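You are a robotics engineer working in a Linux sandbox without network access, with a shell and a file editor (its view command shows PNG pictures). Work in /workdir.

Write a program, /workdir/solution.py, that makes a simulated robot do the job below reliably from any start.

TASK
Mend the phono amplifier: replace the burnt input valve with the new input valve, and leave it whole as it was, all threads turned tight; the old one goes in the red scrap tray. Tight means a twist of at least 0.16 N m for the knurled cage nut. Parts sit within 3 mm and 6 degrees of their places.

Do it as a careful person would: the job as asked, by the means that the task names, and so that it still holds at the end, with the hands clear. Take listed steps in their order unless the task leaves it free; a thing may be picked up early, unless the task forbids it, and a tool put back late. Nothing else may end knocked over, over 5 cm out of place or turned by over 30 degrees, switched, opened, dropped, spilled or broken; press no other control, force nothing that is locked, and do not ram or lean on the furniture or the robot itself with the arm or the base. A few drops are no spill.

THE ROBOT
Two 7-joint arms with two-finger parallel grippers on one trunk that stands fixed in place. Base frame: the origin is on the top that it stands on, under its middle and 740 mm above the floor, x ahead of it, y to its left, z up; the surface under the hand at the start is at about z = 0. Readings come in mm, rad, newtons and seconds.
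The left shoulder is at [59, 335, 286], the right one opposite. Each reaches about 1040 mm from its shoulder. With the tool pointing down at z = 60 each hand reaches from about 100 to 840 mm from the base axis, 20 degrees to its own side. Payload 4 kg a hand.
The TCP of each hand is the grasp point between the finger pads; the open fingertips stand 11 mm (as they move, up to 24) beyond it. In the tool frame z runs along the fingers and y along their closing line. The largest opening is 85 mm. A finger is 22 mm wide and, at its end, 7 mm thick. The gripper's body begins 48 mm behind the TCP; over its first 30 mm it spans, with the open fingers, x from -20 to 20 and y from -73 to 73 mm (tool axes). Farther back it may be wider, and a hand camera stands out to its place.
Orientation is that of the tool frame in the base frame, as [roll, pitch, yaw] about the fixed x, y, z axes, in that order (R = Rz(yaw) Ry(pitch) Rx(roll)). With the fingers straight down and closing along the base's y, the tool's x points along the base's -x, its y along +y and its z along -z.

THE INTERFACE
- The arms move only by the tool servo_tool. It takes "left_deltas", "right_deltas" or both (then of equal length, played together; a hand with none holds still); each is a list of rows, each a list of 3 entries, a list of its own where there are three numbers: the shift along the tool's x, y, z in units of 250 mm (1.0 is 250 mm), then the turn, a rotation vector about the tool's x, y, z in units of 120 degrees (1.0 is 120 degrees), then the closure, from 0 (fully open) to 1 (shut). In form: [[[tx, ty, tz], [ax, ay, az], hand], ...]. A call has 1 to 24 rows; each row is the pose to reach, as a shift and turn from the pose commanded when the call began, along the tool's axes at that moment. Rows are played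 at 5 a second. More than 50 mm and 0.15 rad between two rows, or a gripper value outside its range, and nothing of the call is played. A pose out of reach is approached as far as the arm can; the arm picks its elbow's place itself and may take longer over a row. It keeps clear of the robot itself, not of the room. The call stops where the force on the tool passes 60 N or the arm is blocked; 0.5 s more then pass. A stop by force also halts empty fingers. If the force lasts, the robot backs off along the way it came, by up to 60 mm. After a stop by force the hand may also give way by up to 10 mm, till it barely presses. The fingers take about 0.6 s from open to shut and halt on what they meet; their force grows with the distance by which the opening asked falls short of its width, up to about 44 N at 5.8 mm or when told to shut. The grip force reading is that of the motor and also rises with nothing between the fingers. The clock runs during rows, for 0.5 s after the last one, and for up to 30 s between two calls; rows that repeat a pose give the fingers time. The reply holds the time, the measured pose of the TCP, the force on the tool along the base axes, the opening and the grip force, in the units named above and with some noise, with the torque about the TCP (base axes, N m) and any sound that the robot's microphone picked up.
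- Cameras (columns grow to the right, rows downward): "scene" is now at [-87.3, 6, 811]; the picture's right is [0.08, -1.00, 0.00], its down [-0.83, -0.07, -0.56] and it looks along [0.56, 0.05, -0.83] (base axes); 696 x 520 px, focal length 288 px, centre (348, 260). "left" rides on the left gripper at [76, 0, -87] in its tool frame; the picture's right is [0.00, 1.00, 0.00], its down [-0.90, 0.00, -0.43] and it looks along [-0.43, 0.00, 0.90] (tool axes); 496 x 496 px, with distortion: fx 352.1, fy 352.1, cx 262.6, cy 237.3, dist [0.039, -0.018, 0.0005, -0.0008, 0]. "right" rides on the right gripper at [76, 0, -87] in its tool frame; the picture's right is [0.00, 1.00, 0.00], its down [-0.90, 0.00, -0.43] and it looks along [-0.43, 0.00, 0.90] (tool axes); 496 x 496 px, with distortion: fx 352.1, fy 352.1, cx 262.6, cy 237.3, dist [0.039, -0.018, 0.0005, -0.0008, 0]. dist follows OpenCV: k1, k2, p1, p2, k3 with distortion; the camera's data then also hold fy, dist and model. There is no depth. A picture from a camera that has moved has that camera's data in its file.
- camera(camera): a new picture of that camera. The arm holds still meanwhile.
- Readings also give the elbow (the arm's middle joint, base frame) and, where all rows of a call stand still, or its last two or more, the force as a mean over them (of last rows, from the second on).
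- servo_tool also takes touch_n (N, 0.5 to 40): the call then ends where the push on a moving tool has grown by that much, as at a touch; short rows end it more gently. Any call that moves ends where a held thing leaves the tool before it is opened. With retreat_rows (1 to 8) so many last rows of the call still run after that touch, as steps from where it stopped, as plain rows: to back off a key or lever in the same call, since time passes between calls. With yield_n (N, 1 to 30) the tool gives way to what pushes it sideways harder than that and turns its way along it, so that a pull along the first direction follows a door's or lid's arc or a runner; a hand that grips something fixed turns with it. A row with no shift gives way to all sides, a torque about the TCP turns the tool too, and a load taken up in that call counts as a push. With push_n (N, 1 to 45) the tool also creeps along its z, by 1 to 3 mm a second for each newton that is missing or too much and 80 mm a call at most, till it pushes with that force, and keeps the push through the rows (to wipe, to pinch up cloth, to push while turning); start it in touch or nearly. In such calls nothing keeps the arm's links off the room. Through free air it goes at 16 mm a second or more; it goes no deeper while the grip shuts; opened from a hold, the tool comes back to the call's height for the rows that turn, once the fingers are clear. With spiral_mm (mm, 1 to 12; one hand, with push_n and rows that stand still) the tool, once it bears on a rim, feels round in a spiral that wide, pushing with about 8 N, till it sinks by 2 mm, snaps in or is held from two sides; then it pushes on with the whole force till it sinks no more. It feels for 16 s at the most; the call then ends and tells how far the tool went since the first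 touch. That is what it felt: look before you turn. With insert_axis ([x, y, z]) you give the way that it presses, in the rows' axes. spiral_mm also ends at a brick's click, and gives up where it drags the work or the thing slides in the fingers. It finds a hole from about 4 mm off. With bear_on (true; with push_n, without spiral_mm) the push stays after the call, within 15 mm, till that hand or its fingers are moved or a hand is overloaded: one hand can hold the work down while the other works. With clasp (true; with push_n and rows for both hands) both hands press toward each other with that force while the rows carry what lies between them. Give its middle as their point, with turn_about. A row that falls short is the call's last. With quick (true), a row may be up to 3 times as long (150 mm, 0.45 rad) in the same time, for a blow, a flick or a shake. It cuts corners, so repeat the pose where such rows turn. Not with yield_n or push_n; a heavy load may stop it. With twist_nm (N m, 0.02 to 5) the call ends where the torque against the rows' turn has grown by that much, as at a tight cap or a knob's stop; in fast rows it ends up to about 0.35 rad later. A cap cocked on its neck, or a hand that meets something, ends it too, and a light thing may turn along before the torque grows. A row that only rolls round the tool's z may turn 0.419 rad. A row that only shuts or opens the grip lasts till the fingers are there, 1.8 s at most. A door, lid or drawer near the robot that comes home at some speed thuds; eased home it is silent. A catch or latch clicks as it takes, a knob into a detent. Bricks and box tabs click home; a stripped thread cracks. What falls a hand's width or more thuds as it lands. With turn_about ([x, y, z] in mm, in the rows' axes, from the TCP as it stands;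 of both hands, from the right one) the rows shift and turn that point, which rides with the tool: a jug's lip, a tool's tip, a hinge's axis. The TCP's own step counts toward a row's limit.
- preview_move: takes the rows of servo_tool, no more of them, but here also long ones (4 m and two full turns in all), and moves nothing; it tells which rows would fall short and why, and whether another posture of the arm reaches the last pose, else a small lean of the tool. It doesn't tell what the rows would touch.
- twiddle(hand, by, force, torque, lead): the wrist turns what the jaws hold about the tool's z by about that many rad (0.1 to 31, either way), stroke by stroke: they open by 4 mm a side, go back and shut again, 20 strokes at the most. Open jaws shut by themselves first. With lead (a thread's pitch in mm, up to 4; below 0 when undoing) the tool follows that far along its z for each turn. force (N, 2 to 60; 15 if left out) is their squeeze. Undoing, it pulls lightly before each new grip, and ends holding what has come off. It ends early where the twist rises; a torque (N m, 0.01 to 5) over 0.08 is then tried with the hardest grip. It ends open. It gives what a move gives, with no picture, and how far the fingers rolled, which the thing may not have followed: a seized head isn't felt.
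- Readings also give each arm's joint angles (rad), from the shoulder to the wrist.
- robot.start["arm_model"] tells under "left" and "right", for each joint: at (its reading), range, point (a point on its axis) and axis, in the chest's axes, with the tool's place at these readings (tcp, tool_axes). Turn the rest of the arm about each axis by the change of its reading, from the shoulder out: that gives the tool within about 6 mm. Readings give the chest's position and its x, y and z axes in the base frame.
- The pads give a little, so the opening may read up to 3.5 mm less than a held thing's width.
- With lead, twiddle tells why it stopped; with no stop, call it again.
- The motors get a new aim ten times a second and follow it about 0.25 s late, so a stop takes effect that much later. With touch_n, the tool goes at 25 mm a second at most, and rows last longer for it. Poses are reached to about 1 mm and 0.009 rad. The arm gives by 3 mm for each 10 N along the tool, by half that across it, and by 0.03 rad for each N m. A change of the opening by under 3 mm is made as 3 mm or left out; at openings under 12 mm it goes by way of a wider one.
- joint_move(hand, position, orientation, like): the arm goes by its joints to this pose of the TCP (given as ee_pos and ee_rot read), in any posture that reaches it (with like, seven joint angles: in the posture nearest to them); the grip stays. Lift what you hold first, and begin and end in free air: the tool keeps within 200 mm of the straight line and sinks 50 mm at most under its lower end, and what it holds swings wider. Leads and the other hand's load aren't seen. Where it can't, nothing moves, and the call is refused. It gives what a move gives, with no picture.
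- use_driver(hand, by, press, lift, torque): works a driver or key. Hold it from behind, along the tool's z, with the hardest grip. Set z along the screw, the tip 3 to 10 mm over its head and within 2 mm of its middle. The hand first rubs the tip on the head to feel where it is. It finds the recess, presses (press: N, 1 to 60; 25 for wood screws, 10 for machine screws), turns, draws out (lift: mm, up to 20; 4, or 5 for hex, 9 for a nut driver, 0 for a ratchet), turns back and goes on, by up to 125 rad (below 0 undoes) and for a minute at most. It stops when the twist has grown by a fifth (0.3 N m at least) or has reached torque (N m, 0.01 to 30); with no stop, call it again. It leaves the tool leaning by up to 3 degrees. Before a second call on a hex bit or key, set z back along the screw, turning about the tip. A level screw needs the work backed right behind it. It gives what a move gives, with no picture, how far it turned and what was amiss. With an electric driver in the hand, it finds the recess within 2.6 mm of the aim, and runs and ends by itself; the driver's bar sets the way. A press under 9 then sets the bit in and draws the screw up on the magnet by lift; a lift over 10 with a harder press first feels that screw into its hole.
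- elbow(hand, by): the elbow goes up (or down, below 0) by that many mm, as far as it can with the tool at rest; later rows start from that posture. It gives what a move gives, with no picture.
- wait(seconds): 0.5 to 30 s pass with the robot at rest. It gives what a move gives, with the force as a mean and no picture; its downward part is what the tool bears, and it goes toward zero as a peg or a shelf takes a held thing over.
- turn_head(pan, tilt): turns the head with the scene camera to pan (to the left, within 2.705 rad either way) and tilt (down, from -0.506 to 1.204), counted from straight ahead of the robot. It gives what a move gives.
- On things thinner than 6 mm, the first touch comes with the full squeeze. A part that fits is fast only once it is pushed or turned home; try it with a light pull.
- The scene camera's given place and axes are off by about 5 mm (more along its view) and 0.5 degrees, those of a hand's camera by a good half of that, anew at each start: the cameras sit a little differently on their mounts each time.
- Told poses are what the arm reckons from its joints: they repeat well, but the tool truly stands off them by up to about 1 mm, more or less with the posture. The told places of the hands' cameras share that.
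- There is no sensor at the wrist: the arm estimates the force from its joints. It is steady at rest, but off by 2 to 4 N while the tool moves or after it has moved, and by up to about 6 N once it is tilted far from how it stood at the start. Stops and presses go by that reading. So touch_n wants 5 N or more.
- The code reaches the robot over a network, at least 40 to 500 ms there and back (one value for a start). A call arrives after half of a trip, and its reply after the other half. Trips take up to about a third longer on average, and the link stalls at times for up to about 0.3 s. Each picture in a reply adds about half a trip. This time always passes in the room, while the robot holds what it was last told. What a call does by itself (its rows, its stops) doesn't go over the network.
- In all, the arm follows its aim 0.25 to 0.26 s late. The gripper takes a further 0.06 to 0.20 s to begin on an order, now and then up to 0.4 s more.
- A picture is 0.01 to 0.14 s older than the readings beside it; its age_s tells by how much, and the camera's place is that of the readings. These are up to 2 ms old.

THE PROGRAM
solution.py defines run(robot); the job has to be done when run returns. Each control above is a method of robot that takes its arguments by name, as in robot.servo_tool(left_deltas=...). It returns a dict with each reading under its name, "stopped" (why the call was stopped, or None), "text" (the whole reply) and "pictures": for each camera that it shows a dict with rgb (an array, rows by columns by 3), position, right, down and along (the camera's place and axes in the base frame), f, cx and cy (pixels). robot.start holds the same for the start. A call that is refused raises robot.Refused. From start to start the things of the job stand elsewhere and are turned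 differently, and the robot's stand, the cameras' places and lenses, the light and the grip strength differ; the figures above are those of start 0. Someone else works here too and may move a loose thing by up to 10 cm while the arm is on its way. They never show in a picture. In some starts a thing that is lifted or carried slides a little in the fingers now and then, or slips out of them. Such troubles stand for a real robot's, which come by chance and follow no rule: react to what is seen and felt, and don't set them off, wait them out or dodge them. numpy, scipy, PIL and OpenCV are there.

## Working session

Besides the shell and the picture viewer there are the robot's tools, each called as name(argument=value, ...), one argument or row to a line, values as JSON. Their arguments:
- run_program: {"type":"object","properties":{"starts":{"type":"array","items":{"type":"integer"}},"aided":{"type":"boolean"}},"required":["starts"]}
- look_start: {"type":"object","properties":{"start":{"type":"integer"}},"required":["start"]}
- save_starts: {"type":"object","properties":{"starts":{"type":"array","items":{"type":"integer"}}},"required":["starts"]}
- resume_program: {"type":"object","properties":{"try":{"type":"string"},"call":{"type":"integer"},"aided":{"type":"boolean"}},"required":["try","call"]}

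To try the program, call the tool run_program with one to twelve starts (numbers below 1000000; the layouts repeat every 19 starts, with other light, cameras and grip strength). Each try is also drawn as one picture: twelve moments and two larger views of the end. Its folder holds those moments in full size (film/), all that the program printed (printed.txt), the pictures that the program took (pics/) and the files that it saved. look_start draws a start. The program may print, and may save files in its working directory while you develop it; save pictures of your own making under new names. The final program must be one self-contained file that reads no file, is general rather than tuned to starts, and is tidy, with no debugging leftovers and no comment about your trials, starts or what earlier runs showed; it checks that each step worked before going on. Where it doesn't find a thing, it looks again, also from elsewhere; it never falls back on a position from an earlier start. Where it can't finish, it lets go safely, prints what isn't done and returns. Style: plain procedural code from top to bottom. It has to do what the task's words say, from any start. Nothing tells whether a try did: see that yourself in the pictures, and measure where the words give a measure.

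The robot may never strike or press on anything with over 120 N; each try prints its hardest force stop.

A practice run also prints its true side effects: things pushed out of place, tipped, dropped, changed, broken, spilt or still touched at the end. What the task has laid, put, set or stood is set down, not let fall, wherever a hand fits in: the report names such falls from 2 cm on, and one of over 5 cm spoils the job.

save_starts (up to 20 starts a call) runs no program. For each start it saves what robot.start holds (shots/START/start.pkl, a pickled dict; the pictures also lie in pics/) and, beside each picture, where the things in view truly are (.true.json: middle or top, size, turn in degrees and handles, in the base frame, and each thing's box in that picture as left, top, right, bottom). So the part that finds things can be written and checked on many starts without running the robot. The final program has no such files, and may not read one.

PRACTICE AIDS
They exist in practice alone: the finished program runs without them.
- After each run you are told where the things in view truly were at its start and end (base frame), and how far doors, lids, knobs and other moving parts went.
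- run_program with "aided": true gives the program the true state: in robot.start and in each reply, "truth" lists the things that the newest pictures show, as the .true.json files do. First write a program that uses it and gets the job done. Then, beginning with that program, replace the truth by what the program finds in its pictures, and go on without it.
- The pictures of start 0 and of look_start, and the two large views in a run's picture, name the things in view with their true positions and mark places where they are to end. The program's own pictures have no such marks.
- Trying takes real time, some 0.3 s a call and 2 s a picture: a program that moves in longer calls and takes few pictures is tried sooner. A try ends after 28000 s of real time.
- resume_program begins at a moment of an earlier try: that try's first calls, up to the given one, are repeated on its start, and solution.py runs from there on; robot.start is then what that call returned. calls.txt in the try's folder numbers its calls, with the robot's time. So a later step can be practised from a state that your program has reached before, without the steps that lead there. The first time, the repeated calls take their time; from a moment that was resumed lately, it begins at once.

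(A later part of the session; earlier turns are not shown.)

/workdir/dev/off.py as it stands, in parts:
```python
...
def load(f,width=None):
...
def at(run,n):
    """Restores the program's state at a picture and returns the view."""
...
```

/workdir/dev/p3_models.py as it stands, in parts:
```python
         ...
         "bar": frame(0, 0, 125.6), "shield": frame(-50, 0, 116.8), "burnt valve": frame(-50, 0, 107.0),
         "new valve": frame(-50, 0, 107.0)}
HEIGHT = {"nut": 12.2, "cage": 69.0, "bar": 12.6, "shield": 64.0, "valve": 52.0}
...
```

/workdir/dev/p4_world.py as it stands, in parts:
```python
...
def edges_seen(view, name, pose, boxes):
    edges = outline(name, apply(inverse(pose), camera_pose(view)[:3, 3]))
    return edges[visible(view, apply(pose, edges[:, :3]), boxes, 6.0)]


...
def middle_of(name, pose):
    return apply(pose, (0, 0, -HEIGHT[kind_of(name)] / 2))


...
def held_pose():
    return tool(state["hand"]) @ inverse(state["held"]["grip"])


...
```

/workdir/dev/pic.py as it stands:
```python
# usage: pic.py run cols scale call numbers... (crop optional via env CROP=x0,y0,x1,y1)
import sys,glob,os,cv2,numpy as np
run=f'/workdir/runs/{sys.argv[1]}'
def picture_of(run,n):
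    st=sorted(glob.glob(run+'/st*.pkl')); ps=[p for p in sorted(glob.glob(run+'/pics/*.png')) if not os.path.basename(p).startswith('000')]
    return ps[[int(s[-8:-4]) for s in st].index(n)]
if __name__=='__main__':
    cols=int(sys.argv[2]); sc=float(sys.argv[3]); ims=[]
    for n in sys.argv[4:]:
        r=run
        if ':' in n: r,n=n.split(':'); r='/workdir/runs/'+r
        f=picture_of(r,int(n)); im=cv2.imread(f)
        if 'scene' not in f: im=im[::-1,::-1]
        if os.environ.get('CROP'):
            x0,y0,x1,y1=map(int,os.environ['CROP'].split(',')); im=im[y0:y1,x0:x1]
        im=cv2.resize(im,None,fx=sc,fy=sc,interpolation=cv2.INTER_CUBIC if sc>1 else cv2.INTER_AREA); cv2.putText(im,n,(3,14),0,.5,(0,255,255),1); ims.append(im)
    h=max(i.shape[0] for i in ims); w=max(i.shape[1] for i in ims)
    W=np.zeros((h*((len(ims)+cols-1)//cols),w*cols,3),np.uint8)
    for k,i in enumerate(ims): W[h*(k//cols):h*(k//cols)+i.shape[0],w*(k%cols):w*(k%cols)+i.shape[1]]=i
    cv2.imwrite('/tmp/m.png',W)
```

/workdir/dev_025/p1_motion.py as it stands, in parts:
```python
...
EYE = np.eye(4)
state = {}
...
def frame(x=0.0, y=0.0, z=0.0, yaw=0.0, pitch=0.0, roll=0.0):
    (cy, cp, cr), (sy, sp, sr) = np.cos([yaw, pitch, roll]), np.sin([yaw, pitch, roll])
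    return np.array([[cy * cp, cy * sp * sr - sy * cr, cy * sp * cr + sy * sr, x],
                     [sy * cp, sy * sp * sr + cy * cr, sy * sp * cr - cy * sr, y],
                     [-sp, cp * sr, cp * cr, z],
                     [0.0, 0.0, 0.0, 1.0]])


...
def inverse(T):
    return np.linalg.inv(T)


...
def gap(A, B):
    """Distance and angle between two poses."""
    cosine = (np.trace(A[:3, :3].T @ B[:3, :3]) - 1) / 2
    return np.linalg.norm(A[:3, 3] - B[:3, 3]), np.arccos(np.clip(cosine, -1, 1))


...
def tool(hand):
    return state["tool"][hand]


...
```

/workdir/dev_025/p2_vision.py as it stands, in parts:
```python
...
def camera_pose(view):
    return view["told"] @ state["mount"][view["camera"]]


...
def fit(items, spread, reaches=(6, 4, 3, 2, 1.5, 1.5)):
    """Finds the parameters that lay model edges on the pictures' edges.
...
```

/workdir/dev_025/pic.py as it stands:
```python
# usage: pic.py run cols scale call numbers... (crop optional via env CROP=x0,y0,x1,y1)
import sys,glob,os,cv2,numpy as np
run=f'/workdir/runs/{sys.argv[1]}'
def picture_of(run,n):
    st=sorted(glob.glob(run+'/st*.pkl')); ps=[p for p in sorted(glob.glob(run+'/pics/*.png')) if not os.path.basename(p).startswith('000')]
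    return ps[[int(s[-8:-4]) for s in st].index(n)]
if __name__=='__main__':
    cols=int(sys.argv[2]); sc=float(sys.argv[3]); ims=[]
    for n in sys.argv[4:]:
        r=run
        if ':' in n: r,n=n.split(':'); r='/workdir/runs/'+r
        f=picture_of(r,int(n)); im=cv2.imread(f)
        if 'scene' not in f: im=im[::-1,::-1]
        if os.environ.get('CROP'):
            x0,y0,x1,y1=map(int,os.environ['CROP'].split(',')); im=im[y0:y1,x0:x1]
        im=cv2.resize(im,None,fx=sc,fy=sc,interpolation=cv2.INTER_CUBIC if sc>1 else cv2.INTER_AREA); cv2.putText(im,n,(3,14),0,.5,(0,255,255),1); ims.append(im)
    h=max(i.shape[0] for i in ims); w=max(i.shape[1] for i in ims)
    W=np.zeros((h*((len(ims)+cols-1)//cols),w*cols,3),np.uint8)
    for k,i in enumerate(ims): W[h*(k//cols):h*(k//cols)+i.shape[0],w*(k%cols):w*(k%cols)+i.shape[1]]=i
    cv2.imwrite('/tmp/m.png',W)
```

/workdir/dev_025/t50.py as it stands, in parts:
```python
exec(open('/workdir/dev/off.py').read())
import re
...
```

View /tmp/m.png

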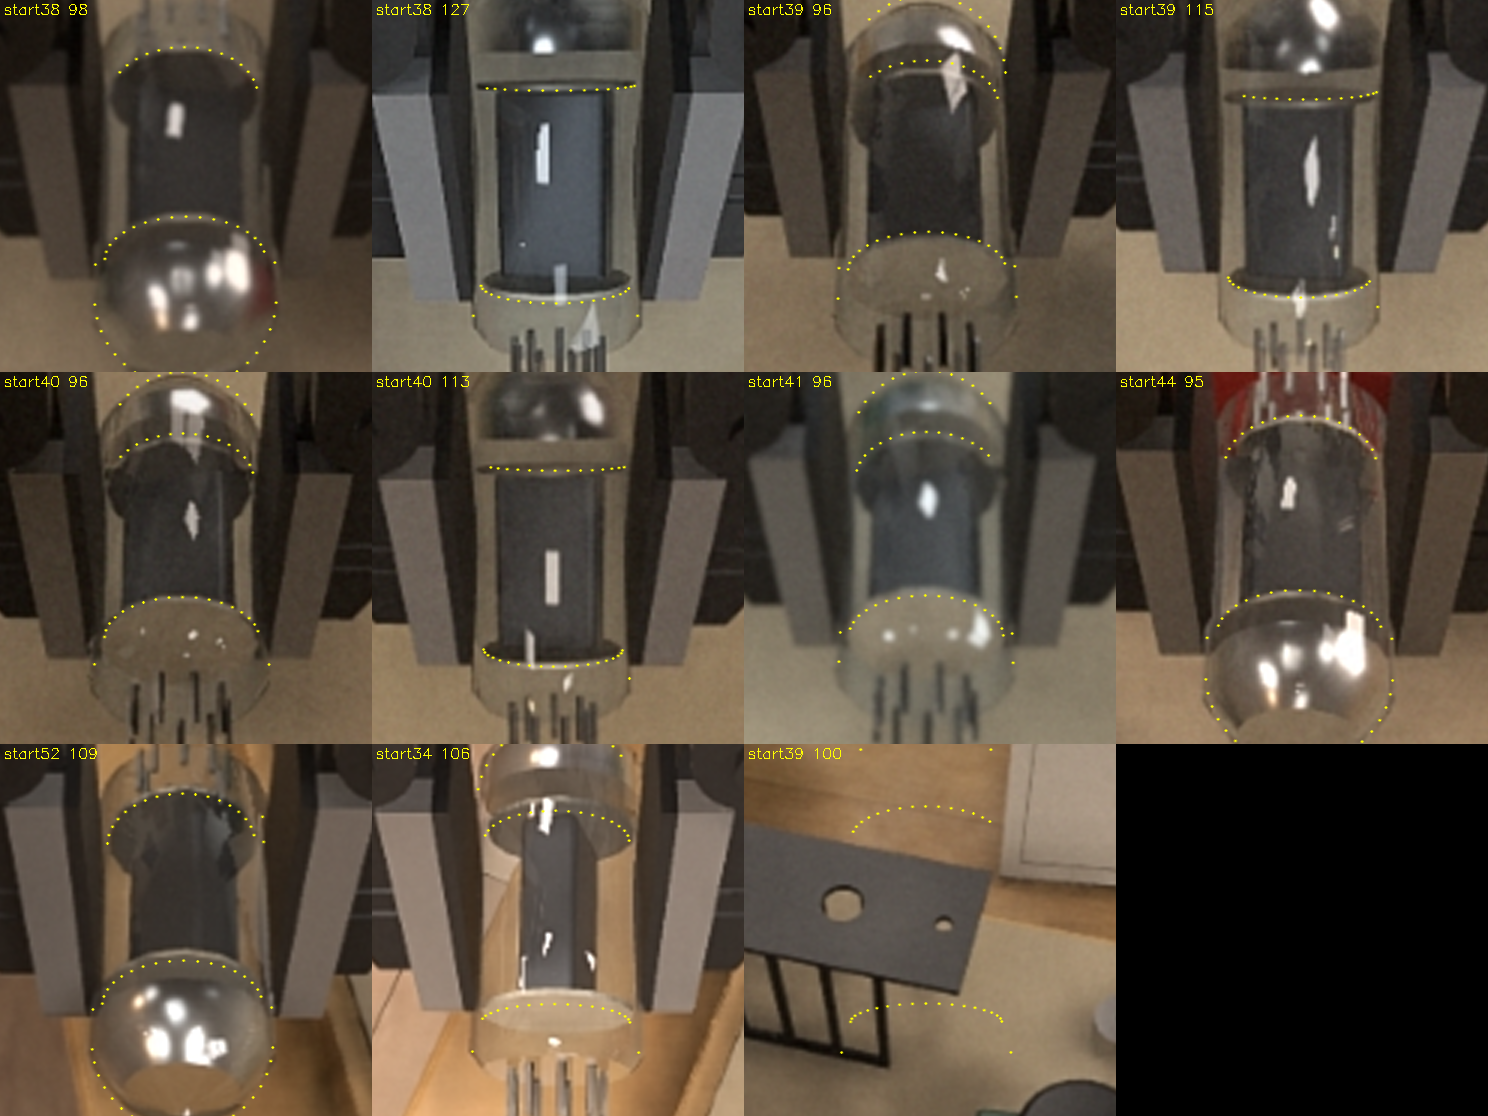

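```bash
cd /workdir/dev && cat > /tmp/k3.py <<'E'
exec(open('/workdir/dev/off.py').read())
L=pickle.load(open('/tmp/inhand.pkl','rb'))
out=[]
for r,n,g,t in L:
    if -g[2,2]>0.95: continue
    v=at(r,n); P=held_pose()
    if np.linalg.norm(middle_of('new valve',P)-t['centre'])>12 or v['camera']!=state['hand']: continue
    hand,held,kind,pads=state['hand'],state['held'],'valve',frame(z=15)
    to_camera=inverse(camera_pose(v))@tool(hand)@pads
    C=[]
    def rec(tag,q,M):
        d,a=gap(M,inverse(g)); Q=tool(hand)@M
        C.append((tag,q,(middle_of('new valve',Q)-middle_of('new valve',P)),a,middle_of('new valve',Q)-t['centre'],np.degrees(np.arccos(Q[2,2]))-t.get('tilt',0)))
    rec('keep',0.4,inverse(g))
    for slide in [None]+[frame(x,0,z,pitch=tip) for x in (-5,0,5) for z in (-8,0,6,12) for tip in (-0.15,0,0.15)]:
        part=(EYE if slide is None else slide)@inverse(pads)@inverse(g)
        edges=edges_seen({**v,'load':[]},'new valve',tool(hand)@pads@part,[])
        tl,pl,re=(1,0.005,(4,3)) if slide is None else (2,0.04,(8,6,4,3))
        val,q=fit([(v,edges,lambda p:to_camera@frame(*p)@part)],(tl,.3,tl,1e-6,pl,.004),re+(2,1.5,1.5))
        rec('base' if slide is None else 'slide',q,pads@frame(*val)@part)
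    out.append((r,n,C))
pickle.dump(out,open('/tmp/k3.pkl','wb')); print(len(out))
E
python /tmp/k3.py; cat > /tmp/k4.py <<'E'
import pickle,numpy as np
O=pickle.load(open('/tmp/k3.pkl','rb'))
for r,n,C in O:
    e0=np.linalg.norm(C[0][4]); b=C[1]
    s=max(C[2:],key=lambda c:c[1]-.006*np.linalg.norm(c[2])-.8*c[3])
    if b[1]<.66 or e0>2.5: print(r[:3],r[9:],n,'keep',np.round(C[0][4],1),'%.0f'%C[0][5],'| base q%.2f'%b[1],np.round(b[4],1),'| slide q%.2f'%s[1],np.round(s[4],1),'%.0f'%s[5])
E
python /tmp/k4.py
```

```text
120
025 38 98 keep [-0.4 -0.9  0.2] -2 | base q0.59 [-0.3 -1.1 -0. ] | slide q0.60 [-0.1 -1.2  0.4] -4
025 39 101 keep [-0.   2.4 -1.1] -2 | base q0.71 [-0.1  2.7 -1.5] | slide q0.72 [-0.   2.4 -1.1] -2
025 39 115 keep [-0.2  1.6  0.8] -2 | base q0.63 [-0.2  1.6 -0. ] | slide q0.74 [ 0.3 -0.3 -6.1] -1
025 39 122 keep [-3.  -2.2 -1.1] 0 | base q0.68 [-2.2 -1.6 -0.2] | slide q0.68 [-1.6 -1.2 -0.1] 0
025 40 113 keep [-0.2 -1.   0.1] -2 | base q0.62 [-0.5 -0.9  0. ] | slide q0.65 [ 0.8 -2.1 -6.4] -1
025 40 119 keep [-0.3  0.   0.7] -2 | base q0.50 [-0.4 -0.2  0.7] | slide q0.60 [-3.  -2.8 -0.2] -2
025 41 96 keep [-0.5 -0.2  0.8] -2 | base q0.38 [-1.2 -0.6  0.5] | slide q0.53 [-2.2 -1.3 -1. ] -2
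025 41 101 keep [-2.  -0.8 -1.4] -2 | base q0.52 [-1.7 -0.8 -1.2] | slide q0.66 [-0.  -0.5 -0.7] 3
025 41 116 keep [ 0.  -0.1  0. ] -2 | base q0.61 [-0.4 -0.2 -0.2] | slide q0.61 [-0.3 -0.2 -0.3] -1
025 41 122 keep [ 0. -1.  1.] -2 | base q0.64 [ 0.1 -1.1  0.5] | slide q0.71 [ 0.1 -1.3  0.3] -1
025 42 100 keep [-0.5  0.9 -0.2] -2 | base q0.62 [-0.9  1.1 -0.6] | slide q0.71 [-0.3  0.8 -1.1] 2
025 42 124 keep [-0.5  0.8  0.2] -2 | base q0.65 [-0.5  0.7 -0.1] | slide q0.63 [-0.4  0.7 -0.5] -2
025 42 129 keep [0.1 0.6 0.6] -2 | base q0.59 [0.3 0.7 0.5] | slide q0.62 [0.4 1.  0.3] -1
025 44 95 keep [-0.9  0.6  1.2] -2 | base q0.60 [-0.9  0.3  0.8] | slide q0.77 [-0.3  0.3  1.1] -4
025 44 124 keep [ 0.8 -0.2  0.8] -1 | base q0.64 [ 0.8 -0.2  0.5] | slide q0.69 [ 0.9 -0.1  0.1] -1
025 46 114 keep [0.4 0.1 0.5] 0 | base q0.57 [ 0.3  0.2 -0.5] | slide q0.63 [ 0.4 -0.1 -1.8] -0
025 46 120 keep [-1.2 -1.4 -0.4] -1 | base q0.66 [-1.3 -1.4 -0.2] | slide q0.54 [-3.4 -3.5 -1.1] -0
025 50 132 keep [-0.6 -0.6  0.6] -2 | base q0.63 [-0.8 -0.9  0.1] | slide q0.72 [-0.4 -0.2 -2.4] -4
025 50 138 keep [-1.1  2.2  0.2] -4 | base q0.50 [-1.4  3.2 -0.1] | slide q0.63 [-1.7  4.7 -0.5] -3
025 51 92 keep [ 0.  -0.3  0.8] -2 | base q0.40 [ 0.  -0.2  0.3] | slide q0.63 [0.1 0.9 1.9] 1
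025 51 124 keep [-0.8  1.2 -0.9] -2 | base q0.64 [-0.4  0.7 -0.9] | slide q0.75 [ 0.5 -0.3 -5.4] -2
025 51 130 keep [-3.6 -2.6 -1. ] -2 | base q0.60 [-2.9 -1.9 -0.5] | slide q0.64 [-2.  -1.1 -0.4] -0
025 52 138 keep [0.8 0.6 0.1] -0 | base q0.55 [0.9 0.7 0.5] | slide q0.64 [ 2.3 -0.7 -6.4] -0
025 52 145 keep [1.2 0.2 1.3] -1 | base q0.46 [ 0.6 -0.2  0.5] | slide q0.65 [-0.  -1.   0.3] 0
025 55 96 keep [-0.2 -1.6  0.4] -2 | base q0.51 [ 0.1 -1.7 -0.1] | slide q0.66 [-0.9 -1.8 -1.2] 0
025 55 101 keep [ 1.2  0.3 -1.4] 1 | base q0.64 [ 1.   0.1 -1. ] | slide q0.64 [ 0.3 -0.5  0.4] -3
025 55 125 keep [-0.3 -0.2  0.2] -2 | base q0.58 [-0.3 -0.1  0.3] | slide q0.57 [ 0.9  1.2 -5.3] -2
025 55 132 keep [ 0.2 -0.7  0.8] -2 | base q0.66 [ 0.4 -0.9  0.2] | slide q0.66 [ 0.5 -1.   0.2] -2
025 56 92 keep [-0.7  0.2  0.5] -2 | base q0.61 [-0.7  0.2 -0.3] | slide q0.69 [-2.6 -0.9 -3.9] 0
025 56 95 keep [-0.3  1.1 -0.8] -1 | base q0.58 [-0.4  1.1 -0.9] | slide q0.58 [-0.2  0.9 -0.6] -1
025 56 110 keep [-0.3 -0.2  0.5] -2 | base q0.53 [-0.6  0.3  0. ] | slide q0.59 [-0.7  0.4  0.8] 0
029 33 141 keep [ 1.6 -0.7  0.1] 0 | base q0.52 [ 1.7 -0.8 -0.6] | slide q0.66 [ 2.3 -1.5 -7.3] 1
029 33 147 keep [-4.  -4.7 -1.3] -1 | base q0.59 [-3.5 -4.2 -1.3] | slide q0.65 [-4.5 -5.3 -2.1] 2
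029 34 106 keep [-0.   1.6 -2.2] -0 | base q0.76 [-0.8  0.1 -1.8] | slide q0.79 [-1.1 -0.6 -3.5] -2
029 34 165 keep [ 0.2 -0.1  1.2] -0 | base q0.63 [-0.3 -0.5  0.5] | slide q0.67 [ 0.4  0.2 -2.8] -2
029 34 171 keep [ 0.6 -0.2  0.9] 0 | base q0.51 [-0.1  0.4  0.3] | slide q0.60 [-3.5  3.6 -0.7] 0
029 38 98 keep [-0.1 -0.8  0.9] -2 | base q0.61 [-0.2 -1.   0.8] | slide q0.64 [-2.9  0.7 -2.6] -2
029 38 103 keep [-0.5 -1.2  0.2] -2 | base q0.58 [-0.2 -0.9  0.2] | slide q0.66 [-0.6 -1.3  0.8] -4
029 38 132 keep [-0.3  0.8  0.1] -2 | base q0.64 [-0.2  0.1 -0.3] | slide q0.70 [-0.4  0.9 -0.4] -1
029 40 96 keep [-0.1 -0.8  0.3] -2 | base q0.60 [-0.4 -0.5 -0.5] | slide q0.72 [-0.4 -0.6 -1.5] 2
029 40 99 keep [-0.5 -0.6  1. ] 4 | base q0.52 [-0.4 -0.8  0.5] | slide q0.72 [ 4.2 -5.2  7. ] 4
029 40 102 keep [ 3.7 -5.   7. ] 4 | base q0.75 [ 3.7 -4.8  6.8] | slide q0.73 [ 3.6 -4.7  6.7] 4
029 40 107 keep [ 3.9 -1.5  7. ] 4 | base q0.63 [ 3.5 -1.5  6.7] | slide q0.69 [ 3.6 -1.5  6.7] 4
029 40 111 keep [ 4.8 -4.   6.8] 4 | base q0.68 [ 4.6 -4.   6.8] | slide q0.71 [ 4.5 -4.   6.6] 4
029 40 115 keep [ 2.7 -4.8  6.8] 4 | base q0.73 [ 2.5 -4.7  6.7] | slide q0.82 [-0.2 -1.5  0.6] 4
029 40 119 keep [ 0.9 -5.1  7.8] 4 | base q0.76 [ 0.8 -4.9  7.4] | slide q0.76 [ 0.8 -4.9  7.3] 4
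029 40 120 keep [ 0.9 -5.1  6.8] 4 | base q0.75 [ 0.8 -5.   6.4] | slide q0.76 [ 0.8 -5.   6.5] 5
029 40 123 keep [ 1.  -5.1  7.2] 4 | base q0.72 [ 0.9 -4.9  6.9] | slide q0.72 [ 0.9 -4.9  7. ] 4
029 40 127 keep [ 3.2 -4.9  6.9] 4 | base q0.71 [ 3.1 -4.9  7. ] | slide q0.77 [ 1.9 -3.4  4.8] 2
029 40 131 keep [ 3.9 -4.   6. ] 4 | base q0.72 [ 3.8 -4.   6.2] | slide q0.71 [ 3.8 -4.   6.2] 4
029 40 135 keep [ 4.1 -2.5  7.3] 4 | base q0.62 [ 3.8 -2.5  7.3] | slide q0.62 [ 3.7 -2.4  7.1] 4
029 40 139 keep [3.5 4.  5.7] 4 | base q0.66 [3.6 4.1 5.8] | slide q0.72 [3.5 4.  5.7] 3
029 40 142 keep [4.1 4.3 6.8] 3 | base q0.74 [4.2 4.3 6.8] | slide q0.71 [4.  4.  6.5] 3
029 40 146 keep [ 4.6 -1.8  7.2] 4 | base q0.60 [ 4.3 -1.8  7.1] | slide q0.62 [ 4.2 -1.7  7. ] 4
029 40 150 keep [ 4.  -3.5  6.9] 4 | base q0.67 [ 3.8 -3.5  7. ] | slide q0.67 [ 3.7 -3.5  6.8] 4
029 40 154 keep [ 2.9 -4.8  6.4] 4 | base q0.74 [ 2.8 -4.8  6.5] | slide q0.74 [ 2.7 -4.6  6.2] 4
029 40 158 keep [ 0.6 -5.7  7.2] 4 | base q0.74 [ 0.5 -5.5  6.9] | slide q0.74 [ 1.  -6.9  8.8] 6
029 40 163 keep [ 3.9 -5.   6.3] 4 | base q0.69 [ 3.9 -4.8  6.3] | slide q0.67 [ 3.8 -4.7  6.1] 4
029 40 166 keep [ 3.2 -5.   6.1] 4 | base q0.70 [ 3.2 -5.   6.1] | slide q0.71 [ 3.  -4.7  5.7] 4
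029 40 172 keep [ 1.5 -5.   7.7] 4 | base q0.72 [ 1.5 -4.8  7.3] | slide q0.71 [ 1.5 -4.9  7.4] 4
029 40 176 keep [ 3.2 -4.3  6.5] 4 | base q0.72 [ 3.  -4.2  6.4] | slide q0.84 [ 0.2 -0.7  1.1] 1
029 40 180 keep [ 3.7 -3.7  6.8] 4 | base q0.68 [ 3.5 -3.6  6.7] | slide q0.70 [ 3.4 -3.6  6.6] 4
029 40 184 keep [ 4.5 -1.9  6.8] 4 | base q0.64 [ 4.2 -1.9  6.6] | slide q0.63 [ 4.3 -1.9  6.7] 4
029 40 188 keep [5.2 3.1 5.6] 4 | base q0.67 [5.2 3.  5.7] | slide q0.67 [5.1 3.  5.6] 4
029 40 191 keep [5.3 2.3 6.3] 4 | base q0.67 [5.3 2.2 6.3] | slide q0.68 [5.1 2.1 6. ] 4
029 40 195 keep [ 3.8 -1.8  6.9] 4 | base q0.60 [ 3.5 -1.7  6.6] | slide q0.60 [ 3.6 -1.7  6.7] 4
029 40 199 keep [ 4.2 -4.2  6.2] 3 | base q0.65 [ 4.1 -4.2  6.2] | slide q0.65 [ 3.9 -4.1  6. ] 3
029 40 203 keep [ 2.7 -4.9  6.7] 4 | base q0.67 [ 2.5 -4.8  6.6] | slide q0.75 [-0.1 -1.4  0.3] 4
029 40 207 keep [ 1.  -5.4  7.4] 4 | base q0.68 [ 1.  -5.2  7. ] | slide q0.66 [ 1.  -5.3  7.1] 5
029 40 212 keep [3.7 3.7 6.5] 4 | base q0.65 [3.8 3.9 6.6] | slide q0.69 [2.7 2.6 4.8] 1
029 40 215 keep [4.  4.6 6.9] 3 | base q0.68 [4.  4.5 6.9] | slide q0.66 [3.8 4.3 6.6] 3
029 40 219 keep [ 4.3 -2.   7.7] 4 | base q0.59 [ 3.8 -1.8  7.3] | slide q0.64 [ 3.9 -1.9  7.3] 4
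029 40 223 keep [ 3.7 -4.3  6.8] 4 | base q0.68 [ 3.5 -4.2  6.7] | slide q0.68 [ 3.7 -4.2  6.9] 4
029 40 227 keep [ 3.  -5.1  6.5] 4 | base q0.71 [ 2.8 -4.9  6.4] | slide q0.79 [ 0.2 -1.6  0.3] 4
029 40 231 keep [ 0.8 -5.   6.9] 4 | base q0.74 [ 0.8 -4.8  6.7] | slide q0.76 [ 0.8 -4.8  6.6] 4
029 40 232 keep [ 0.8 -5.   7. ] 4 | base q0.77 [ 0.7 -4.8  6.8] | slide q0.69 [ 0.7 -4.7  6.6] 4
029 40 235 keep [ 0.9 -4.6  6.8] 3 | base q0.76 [ 0.8 -4.3  6.3] | slide q0.74 [ 0.8 -4.5  6.5] 4
029 40 239 keep [ 2.5 -5.1  6.2] 4 | base q0.70 [ 2.4 -5.   6.1] | slide q0.79 [-0.2 -1.6 -0.2] 4
029 40 243 keep [ 4.3 -3.8  6.5] 4 | base q0.67 [ 4.2 -3.7  6.5] | slide q0.67 [ 4.1 -3.7  6.4] 4
029 40 247 keep [ 4.1 -2.3  7.1] 4 | base q0.57 [ 3.8 -2.2  6.9] | slide q0.61 [ 3.7 -2.2  6.8] 4
029 40 251 keep [3.7 4.2 5.7] 3 | base q0.70 [3.8 4.3 5.8] | slide q0.79 [ 0.4  0.6 -0.3] 2
029 40 256 keep [4.3 4.  6.3] 4 | base q0.68 [4.4 3.9 6.4] | slide q0.63 [4.4 3.9 6.3] 3
029 42 95 keep [ 1.4 -0.4  0.8] -2 | base q0.64 [ 1.3 -0.3  0.2] | slide q0.71 [1.  0.1 0.7] -1
029 42 124 keep [-0.3  0.7  1.3] -2 | base q0.62 [-0.4  0.8  1. ] | slide q0.66 [-0.2  0.7  0.4] -1
029 42 130 keep [0.7 0.7 0.3] -2 | base q0.57 [ 0.8  0.8 -0.2] | slide q0.57 [ 0.7  0.8 -0.2] -2
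029 43 226 keep [-0.   0.3 -0.4] -2 | base q0.60 [-0.4  0.6 -0.5] | slide q0.65 [ 0.3  0.1 -3.5] -3
029 51 92 keep [ 0.2  0.3 -0.4] -2 | base q0.63 [ 0.1 -0.8 -0.7] | slide q0.62 [ 0.1 -0.4 -0.2] -1
029 51 124 keep [-0.6  1.9  0.2] -2 | base q0.58 [-0.3  1.5  0.3] | slide q0.66 [-0.3  1.5  0.7] -0
029 55 97 keep [ 0.1 -1.4  0.3] -1 | base q0.58 [-0.4 -1.4 -0. ] | slide q0.59 [-0.8 -1.4 -0.5] -0
029 55 102 keep [ 0.8 -0.6  1.2] 0 | base q0.53 [ 0.6 -0.7 -0.2] | slide q0.64 [ 0.3 -1.   0.4] -3
029 55 126 keep [-0.7 -1.1  0.2] -2 | base q0.58 [-0.2 -0.9  0.1] | slide q0.58 [-0.3 -0.9  0.2] -2
```

```bash
cd /workdir/dev && grep -n '@@\|!! Tr\|choose_grip\|ease_aside\|match_lying' ../runs/029_start35/log.txt | head -40 | cut -c1-170; ls ../runs/029_start35/st*.pkl | sed 's/.*st0*//;s/.pkl//' | tr '\n' ' ' | cut -c1-300
```

```text
1:@@ plan [('first nut', 2), ('shield', 1), ('bar', 2)]
115: = match_lying new valve [674.9, 39.8, 21.3][-63.5, -90.0, 0.0]  
118: = choose_grip new valve None  
119: = choose_grip new valve (left,[18.1, 0.0, -21.5][180.0, -72.8, 0.0]^)  
130:    = match_lying new valve [674.9, 39.8, 21.3][-63.5, -90.0, 0.0]  
138:    = match_lying new valve [645.4, 54.6, 21.3][-45.0, -90.0, 0.0]  
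139:   !! Trouble the fingers didn't get round the new valve
166: = choose_grip new valve None  
167: = choose_grip new valve (left,[18.1, 0.0, -21.5][180.0, -72.8, 0.0]^)  
179:    = match_lying new valve [645.2, 54.1, 21.3][-46.5, -90.0, 0.0]  
181:   > ease_aside new valve left [660.0, 38.5, 39.3][133.5, 17.2, 0.0]^
182:   < ease_aside [660.0, 38.5, 39.3][133.5, 17.2, 0.0]^
187:    = match_lying new valve [645.6, 54.3, 21.3][-47.0, -90.0, 0.0]  
188:   !! Trouble the fingers didn't get round the new valve
215: = choose_grip new valve None  
216: = choose_grip new valve (left,[18.1, 0.0, -21.5][180.0, -72.8, 0.0]^)  
228:    = match_lying new valve [645.6, 55.0, 21.3][-47.0, -90.0, 0.0]  
230:   > ease_aside new valve left [660.3, 39.2, 39.3][133.0, 17.2, 0.0]^
231:   < ease_aside [660.3, 39.2, 39.3][133.0, 17.2, 0.0]^
236:    = match_lying new valve [645.3, 54.3, 21.3][-47.0, -90.0, 0.0]  
237:   !! Trouble the fingers didn't get round the new valve
264: = choose_grip new valve None  
265: = choose_grip new valve (left,[18.1, 0.0, -21.5][180.0, -72.8, 0.0]^)  
277:    = match_lying new valve [645.6, 54.6, 21.3][-47.0, -90.0, 0.0]  
279:   > ease_aside new valve left [660.3, 38.9, 39.3][133.0, 17.2, 0.0]^
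280:   < ease_aside [660.3, 38.9, 39.3][133.0, 17.2, 0.0]^
285:    = match_lying new valve [645.2, 53.8, 21.3][-45.5, -90.0, 0.0]  
286:   !! Trouble the fingers didn't get round the new valve
313: = choose_grip new valve None  
314: = choose_grip new valve (left,[18.1, 0.0, -21.5][180.0, -72.8, 0.0]^)  
326:    = match_lying new valve [645.6, 54.3, 21.3][-47.0, -90.0, 0.0]  
328:   > ease_aside new valve left [660.3, 38.6, 39.3][133.0, 17.2, 0.0]^
329:   < ease_aside [660.3, 38.6, 39.3][133.0, 17.2, 0.0]^
334:    = match_lying new valve [644.6, 53.7, 21.3][-45.0, -90.0, 0.0]  
335:   !! Trouble the fingers didn't get round the new valve
362: = choose_grip new valve None  
363: = choose_grip new valve (left,[18.1, 0.0, -21.5][180.0, -72.8, 0.0]^)  
375:    = match_lying new valve [645.6, 54.7, 21.3][-47.0, -90.0, 0.0]  
377:   > ease_aside new valve left [660.3, 39.0, 39.3][133.0, 17.2, 0.0]^
378:   < ease_aside [660.3, 39.0, 39.3][133.0, 17.2, 0.0]^
16 22 26 30 33 37 49 53 57 60 64 68 72 76 80 86 90 93 95 101 105 109 113 119 121 127 131 135 139 145 147 153 157 161 165 171 173 179 183 187 191 197 199 205 209 213 217 223 225 231 235 239 243 249 251 257 261 265 269 275 277 
```

```bash
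cd /workdir/dev && python pic.py 029_start35 3 0.8 113 119 121
```

```text
(no output)
```

View /tmp/m.png

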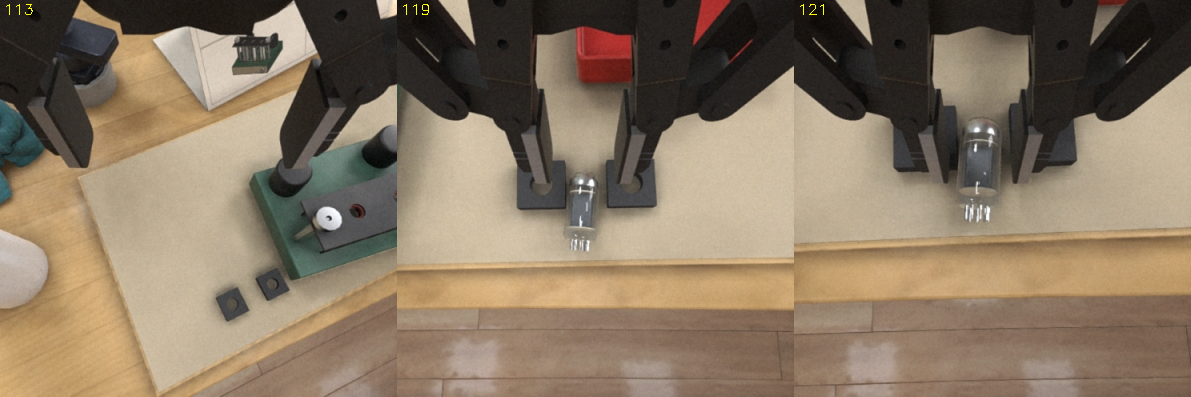

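```bash
cd /workdir/dev && sed -n '575,680p' ../runs/029_start42/log.txt | grep -v ' joint \| servo ' | cut -c1-190 | sed -E 's/, /,/g' | head -60; grep -n '@@\|!! Tr' ../runs/029_start33/log.txt | cut -c1-170
```

```text
  #328 camera scene
  @@ drop burnt valve 1 f0.00 z172 t698 [([513.0,-147.0,63.0],[-61.0,44.0],90,95.0)]
  !! Trouble the burnt valve has left the fingers
> recover burnt valve
> find_part burnt valve
 > survey 0.00
  #333 camera right
  #337 camera right
  #341 camera right
  #345 camera right
  = measure amp ([464.8,-89.2,-0.0][165.4,0.0,0.0],0.90)  
  = search ((0.88,[221.5,157.0,-0.0][134.5,0.0,-0.0]))  
  = measure tray ([220.6,158.1,-0.2][134.6,0.0,-0.0],0.87)  
  = measure board ([413.2,-16.5,-1.4][134.5,0.0,-0.0],0.72)  
  = measure board ([413.2,-16.5,-2.3][134.5,0.0,-0.0],0.78)  
 #350 camera right
 = measure burnt valve ([514.4,-101.6,105.0][165.4,0.0,0.0],0.21)  
 = measure burnt valve ([514.4,-101.3,107.4][165.4,-0.0,0.0],0.15)  
 = measure burnt valve ([513.2,-101.1,112.4][165.4,0.0,0.0],0.21)  
 = measure burnt valve ([515.5,-101.2,107.9][165.4,-1.9,1.2],0.20)  
 = match_seated burnt valve None  
 = search ((0.57,[526.7,-146.1,0.0][134.5,0.0,-0.0]),(0.57,[47.4,36.0,-0.0][134.5,0.0,-0.0]),(0.53,[513.0,-100.7,0.0][134.5,0.0,-0.0]),(0.48,[149.8,-68.1,-0.0][134.5,0.0,-0.0
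 = search ((0.37,[295.8,-199.4,-0.0][-171.5,0.0,-0.0]),(0.31,[169.4,-82.4,-0.0][-51.5,-0.0,0.0]),(0.31,[336.4,-240.7,-0.0][-99.5,0.0,0.0]),(0.30,[384.1,-292.0,-0.0][-93.5,0.0,
 = search ((0.60,[61.6,50.0,-0.0][134.5,0.0,-0.0]),(0.57,[67.0,16.0,-0.0][134.5,0.0,-0.0]),(0.56,[350.0,201.8,0.0][134.5,0.0,-0.0]),(0.51,[631.9,-84.7,0.0][134.5,0.0,-0.0]),.
 = search ((0.56,[512.6,-146.0,0.0][176.5,0.0,-0.0]),(0.44,[57.2,26.0,-0.0][-51.5,-0.0,0.0]),(0.42,[513.0,-100.7,0.0][-87.5,0.0,0.0]),(0.36,[418.1,-292.3,-0.0][-135.5,0.0,0.0
 = likely_places burnt valve ([47.4,36.0,58.0],[149.8,-68.1,58.0],[287.2,-207.8,58.0]) cpu3.7 
 > survey 1.20
  #354 camera right
  #358 camera right
  #362 camera right
  #367 camera right
  = measure amp ([464.7,-89.2,-0.2][165.4,0.0,0.0],0.91)  
  = search ((0.99,[219.5,159.0,-0.0][134.5,0.0,-0.0]))  
  = measure tray ([220.5,158.0,0.2][134.5,0.0,-0.0],0.92)  
  = measure board ([413.3,-16.4,-1.6][134.5,0.0,-0.0],0.69)  
  = measure board ([413.3,-16.4,-2.4][134.5,0.0,-0.0],0.73)  
 #373 camera right
 = measure burnt valve ([512.8,-100.6,104.5][165.4,0.0,0.0],0.20)  
 = measure burnt valve ([513.3,-101.8,109.9][165.4,0.0,0.0],0.18)  
 = measure burnt valve ([513.3,-101.5,111.9][165.4,0.0,0.0],0.17)  
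 = measure burnt valve ([512.7,-99.4,107.9][165.4,1.1,2.2],0.21)  
 = match_seated burnt valve None  
 = search ((0.53,[492.8,-148.6,-0.0][134.5,0.0,-0.0]),(0.53,[151.3,-69.4,-0.0][134.5,0.0,-0.0]),(0.47,[513.0,-100.7,0.0][134.5,0.0,-0.0]),(0.46,[285.9,-206.3,-0.0][134.5,0.0,
 = search ((0.38,[294.4,-197.9,-0.0][-171.5,0.0,-0.0]),(0.36,[772.2,-64.7,0.0][134.5,0.0,-0.0]),(0.33,[379.9,-287.7,-0.0][-87.5,0.0,0.0]),(0.32,[185.0,-97.9,-0.0][-51.5,0.0,0
 = search ((0.69,[326.0,197.9,0.0][134.5,0.0,-0.0]),(0.57,[293.8,227.8,0.0][134.5,0.0,-0.0]),(0.44,[371.2,-144.8,-0.0][134.5,0.0,-0.0]),(0.44,[354.8,83.1,0.0][134.5,0.0,-0.0]
 = search ((0.52,[512.7,-145.9,-0.0][176.5,0.0,-0.0]),(0.49,[307.9,224.9,0.0][176.5,0.0,-0.0]),(0.44,[510.2,-97.8,0.0][-51.5,0.0,0.0]),(0.38,[298.6,-207.8,-0.0][170.5,0.0,-0.
 = likely_places burnt valve ([151.3,-69.4,58.0],[285.9,-206.3,58.0],[300.8,223.5,58.0]) cpu3.9 
 #378 camera right
 #382 camera right
 = search ((0.46,[314.7,229.2,0.0][165.2,-0.0,0.0]))  
 = best_match burnt valve None  q0.27
 = match_standing burnt valve None  
 = search ((0.03,[344.8,187.5,0.0][100.0,-0.0,0.0]))  
 = search ((0.04,[353.3,208.3,0.0][98.5,-0.0,0.0]))  
 = match_lying burnt valve None  
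 > survey -1.20
  #387 camera right
1:@@ plan [('bar', 2), ('burnt valve', 1), ('cage', 1)]
375:  @@ drop cage 1 f0.09 z175 t566 [([351.0, -142.0, 106.0], [4.0, 1.0], 2, 7.0)]
376:  !! Trouble the cage has left the fingers
581:   !! Trouble the cage has moved
620:   !! Trouble the cage has moved
659:   !! Trouble the cage has moved
698:   !! Trouble the cage has moved
737:   !! Trouble the cage has moved
776:   !! Trouble the cage has moved
815:   !! Trouble the cage has moved
```

```bash
cd /workdir/dev && sed -n '376,582p' ../runs/029_start33/log.txt | grep -v ' joint \| servo \|= search\|camera\|measure tray\|measure board' | cut -c1-170 | sed -E 's/, /,/g' | head -90
```

```text
  !! Trouble the cage has left the fingers
> recover cage
> find_part cage
 > survey 0.00
  = measure amp ([347.1,-143.3,-0.2][8.1,0.0,-0.0],0.83)  
 = measure cage ([347.4,-142.8,129.1][7.6,0.0,-0.0],0.30)  
 = measure cage ([346.7,-143.2,133.1][7.6,0.0,-0.0],0.36)  
 = measure cage ([347.1,-143.2,133.8][7.6,0.0,-0.0],0.36)  
 = match_seated cage None  
 = likely_places cage ([456.1,242.9,80.0],[334.3,-104.9,121.0],[317.3,-161.5,121.0]) cpu1.9 
 = best_match cage None  q0.14
 = match_standing cage None cpu1.2 
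 = best_match cage None  q0.15
 = match_standing cage None  
 = best_match cage None  q0.16
 = match_standing cage None cpu1.0 
 > survey 1.20
  = measure amp ([345.8,-142.2,0.3][8.2,-0.0,-0.0],0.68)  
 = measure cage ([345.2,-143.1,129.4][8.1,0.0,-0.0],0.27)  
 = measure cage ([346.0,-143.3,130.8][7.8,-0.0,-0.0],0.38)  
 = measure cage ([346.8,-143.1,132.2][7.8,-0.0,-0.0],0.40)  
 = match_seated cage None  
 = likely_places cage ([358.8,-177.8,121.0],[385.0,-105.4,121.0],[339.3,-57.8,121.0]) cpu1.5 
 = best_match cage None  q0.55
 = match_standing cage None cpu1.2 
 = best_match cage None  q0.19
 = match_standing cage None  
 = best_match cage None  q0.19
 = match_standing cage None cpu1.2 
 > survey -1.20
  = measure amp ([345.9,-142.3,-0.1][8.3,-0.0,-0.0],0.90)  
 = measure cage ([345.5,-142.7,129.7][7.8,-0.0,-0.0],0.32)  
 = measure cage ([345.4,-142.7,133.7][7.8,-0.0,-0.0],0.39)  
 = measure cage ([349.9,-141.8,139.3][7.9,-0.0,-0.0],0.69)  
 = match_seated cage [349.9,-141.8,139.3][7.9,-0.0,-0.0]  
< find_part [345.9,-142.3,128.0][8.3,-0.0,-0.0]
> remove cage
 = choose_grip cage (right,[0.0,0.0,7.0][180.0,-0.0,0.0]^)  
 > pick cage (right,[0.0,0.0,7.0][180.0,-0.0,0.0]^)
  > grasp cage right [0.0,0.0,7.0][180.0,-0.0,0.0]^
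   > spot_part (view) cage
    = measure amp ([345.9,-142.4,0.4][8.4,0.0,-0.0],0.65)  
    = measure cage ([346.2,-141.5,133.2][7.8,0.0,-0.0],0.35)  
    = measure cage ([349.2,-142.3,139.3][7.9,-0.0,-0.0],0.70)  
    = measure cage ([350.2,-142.2,140.1][7.8,-0.0,-0.0],0.86)  
    = match_seated cage [350.2,-142.2,140.1][7.8,-0.0,-0.0]  
   !! Trouble the cage has moved
> recover cage
```

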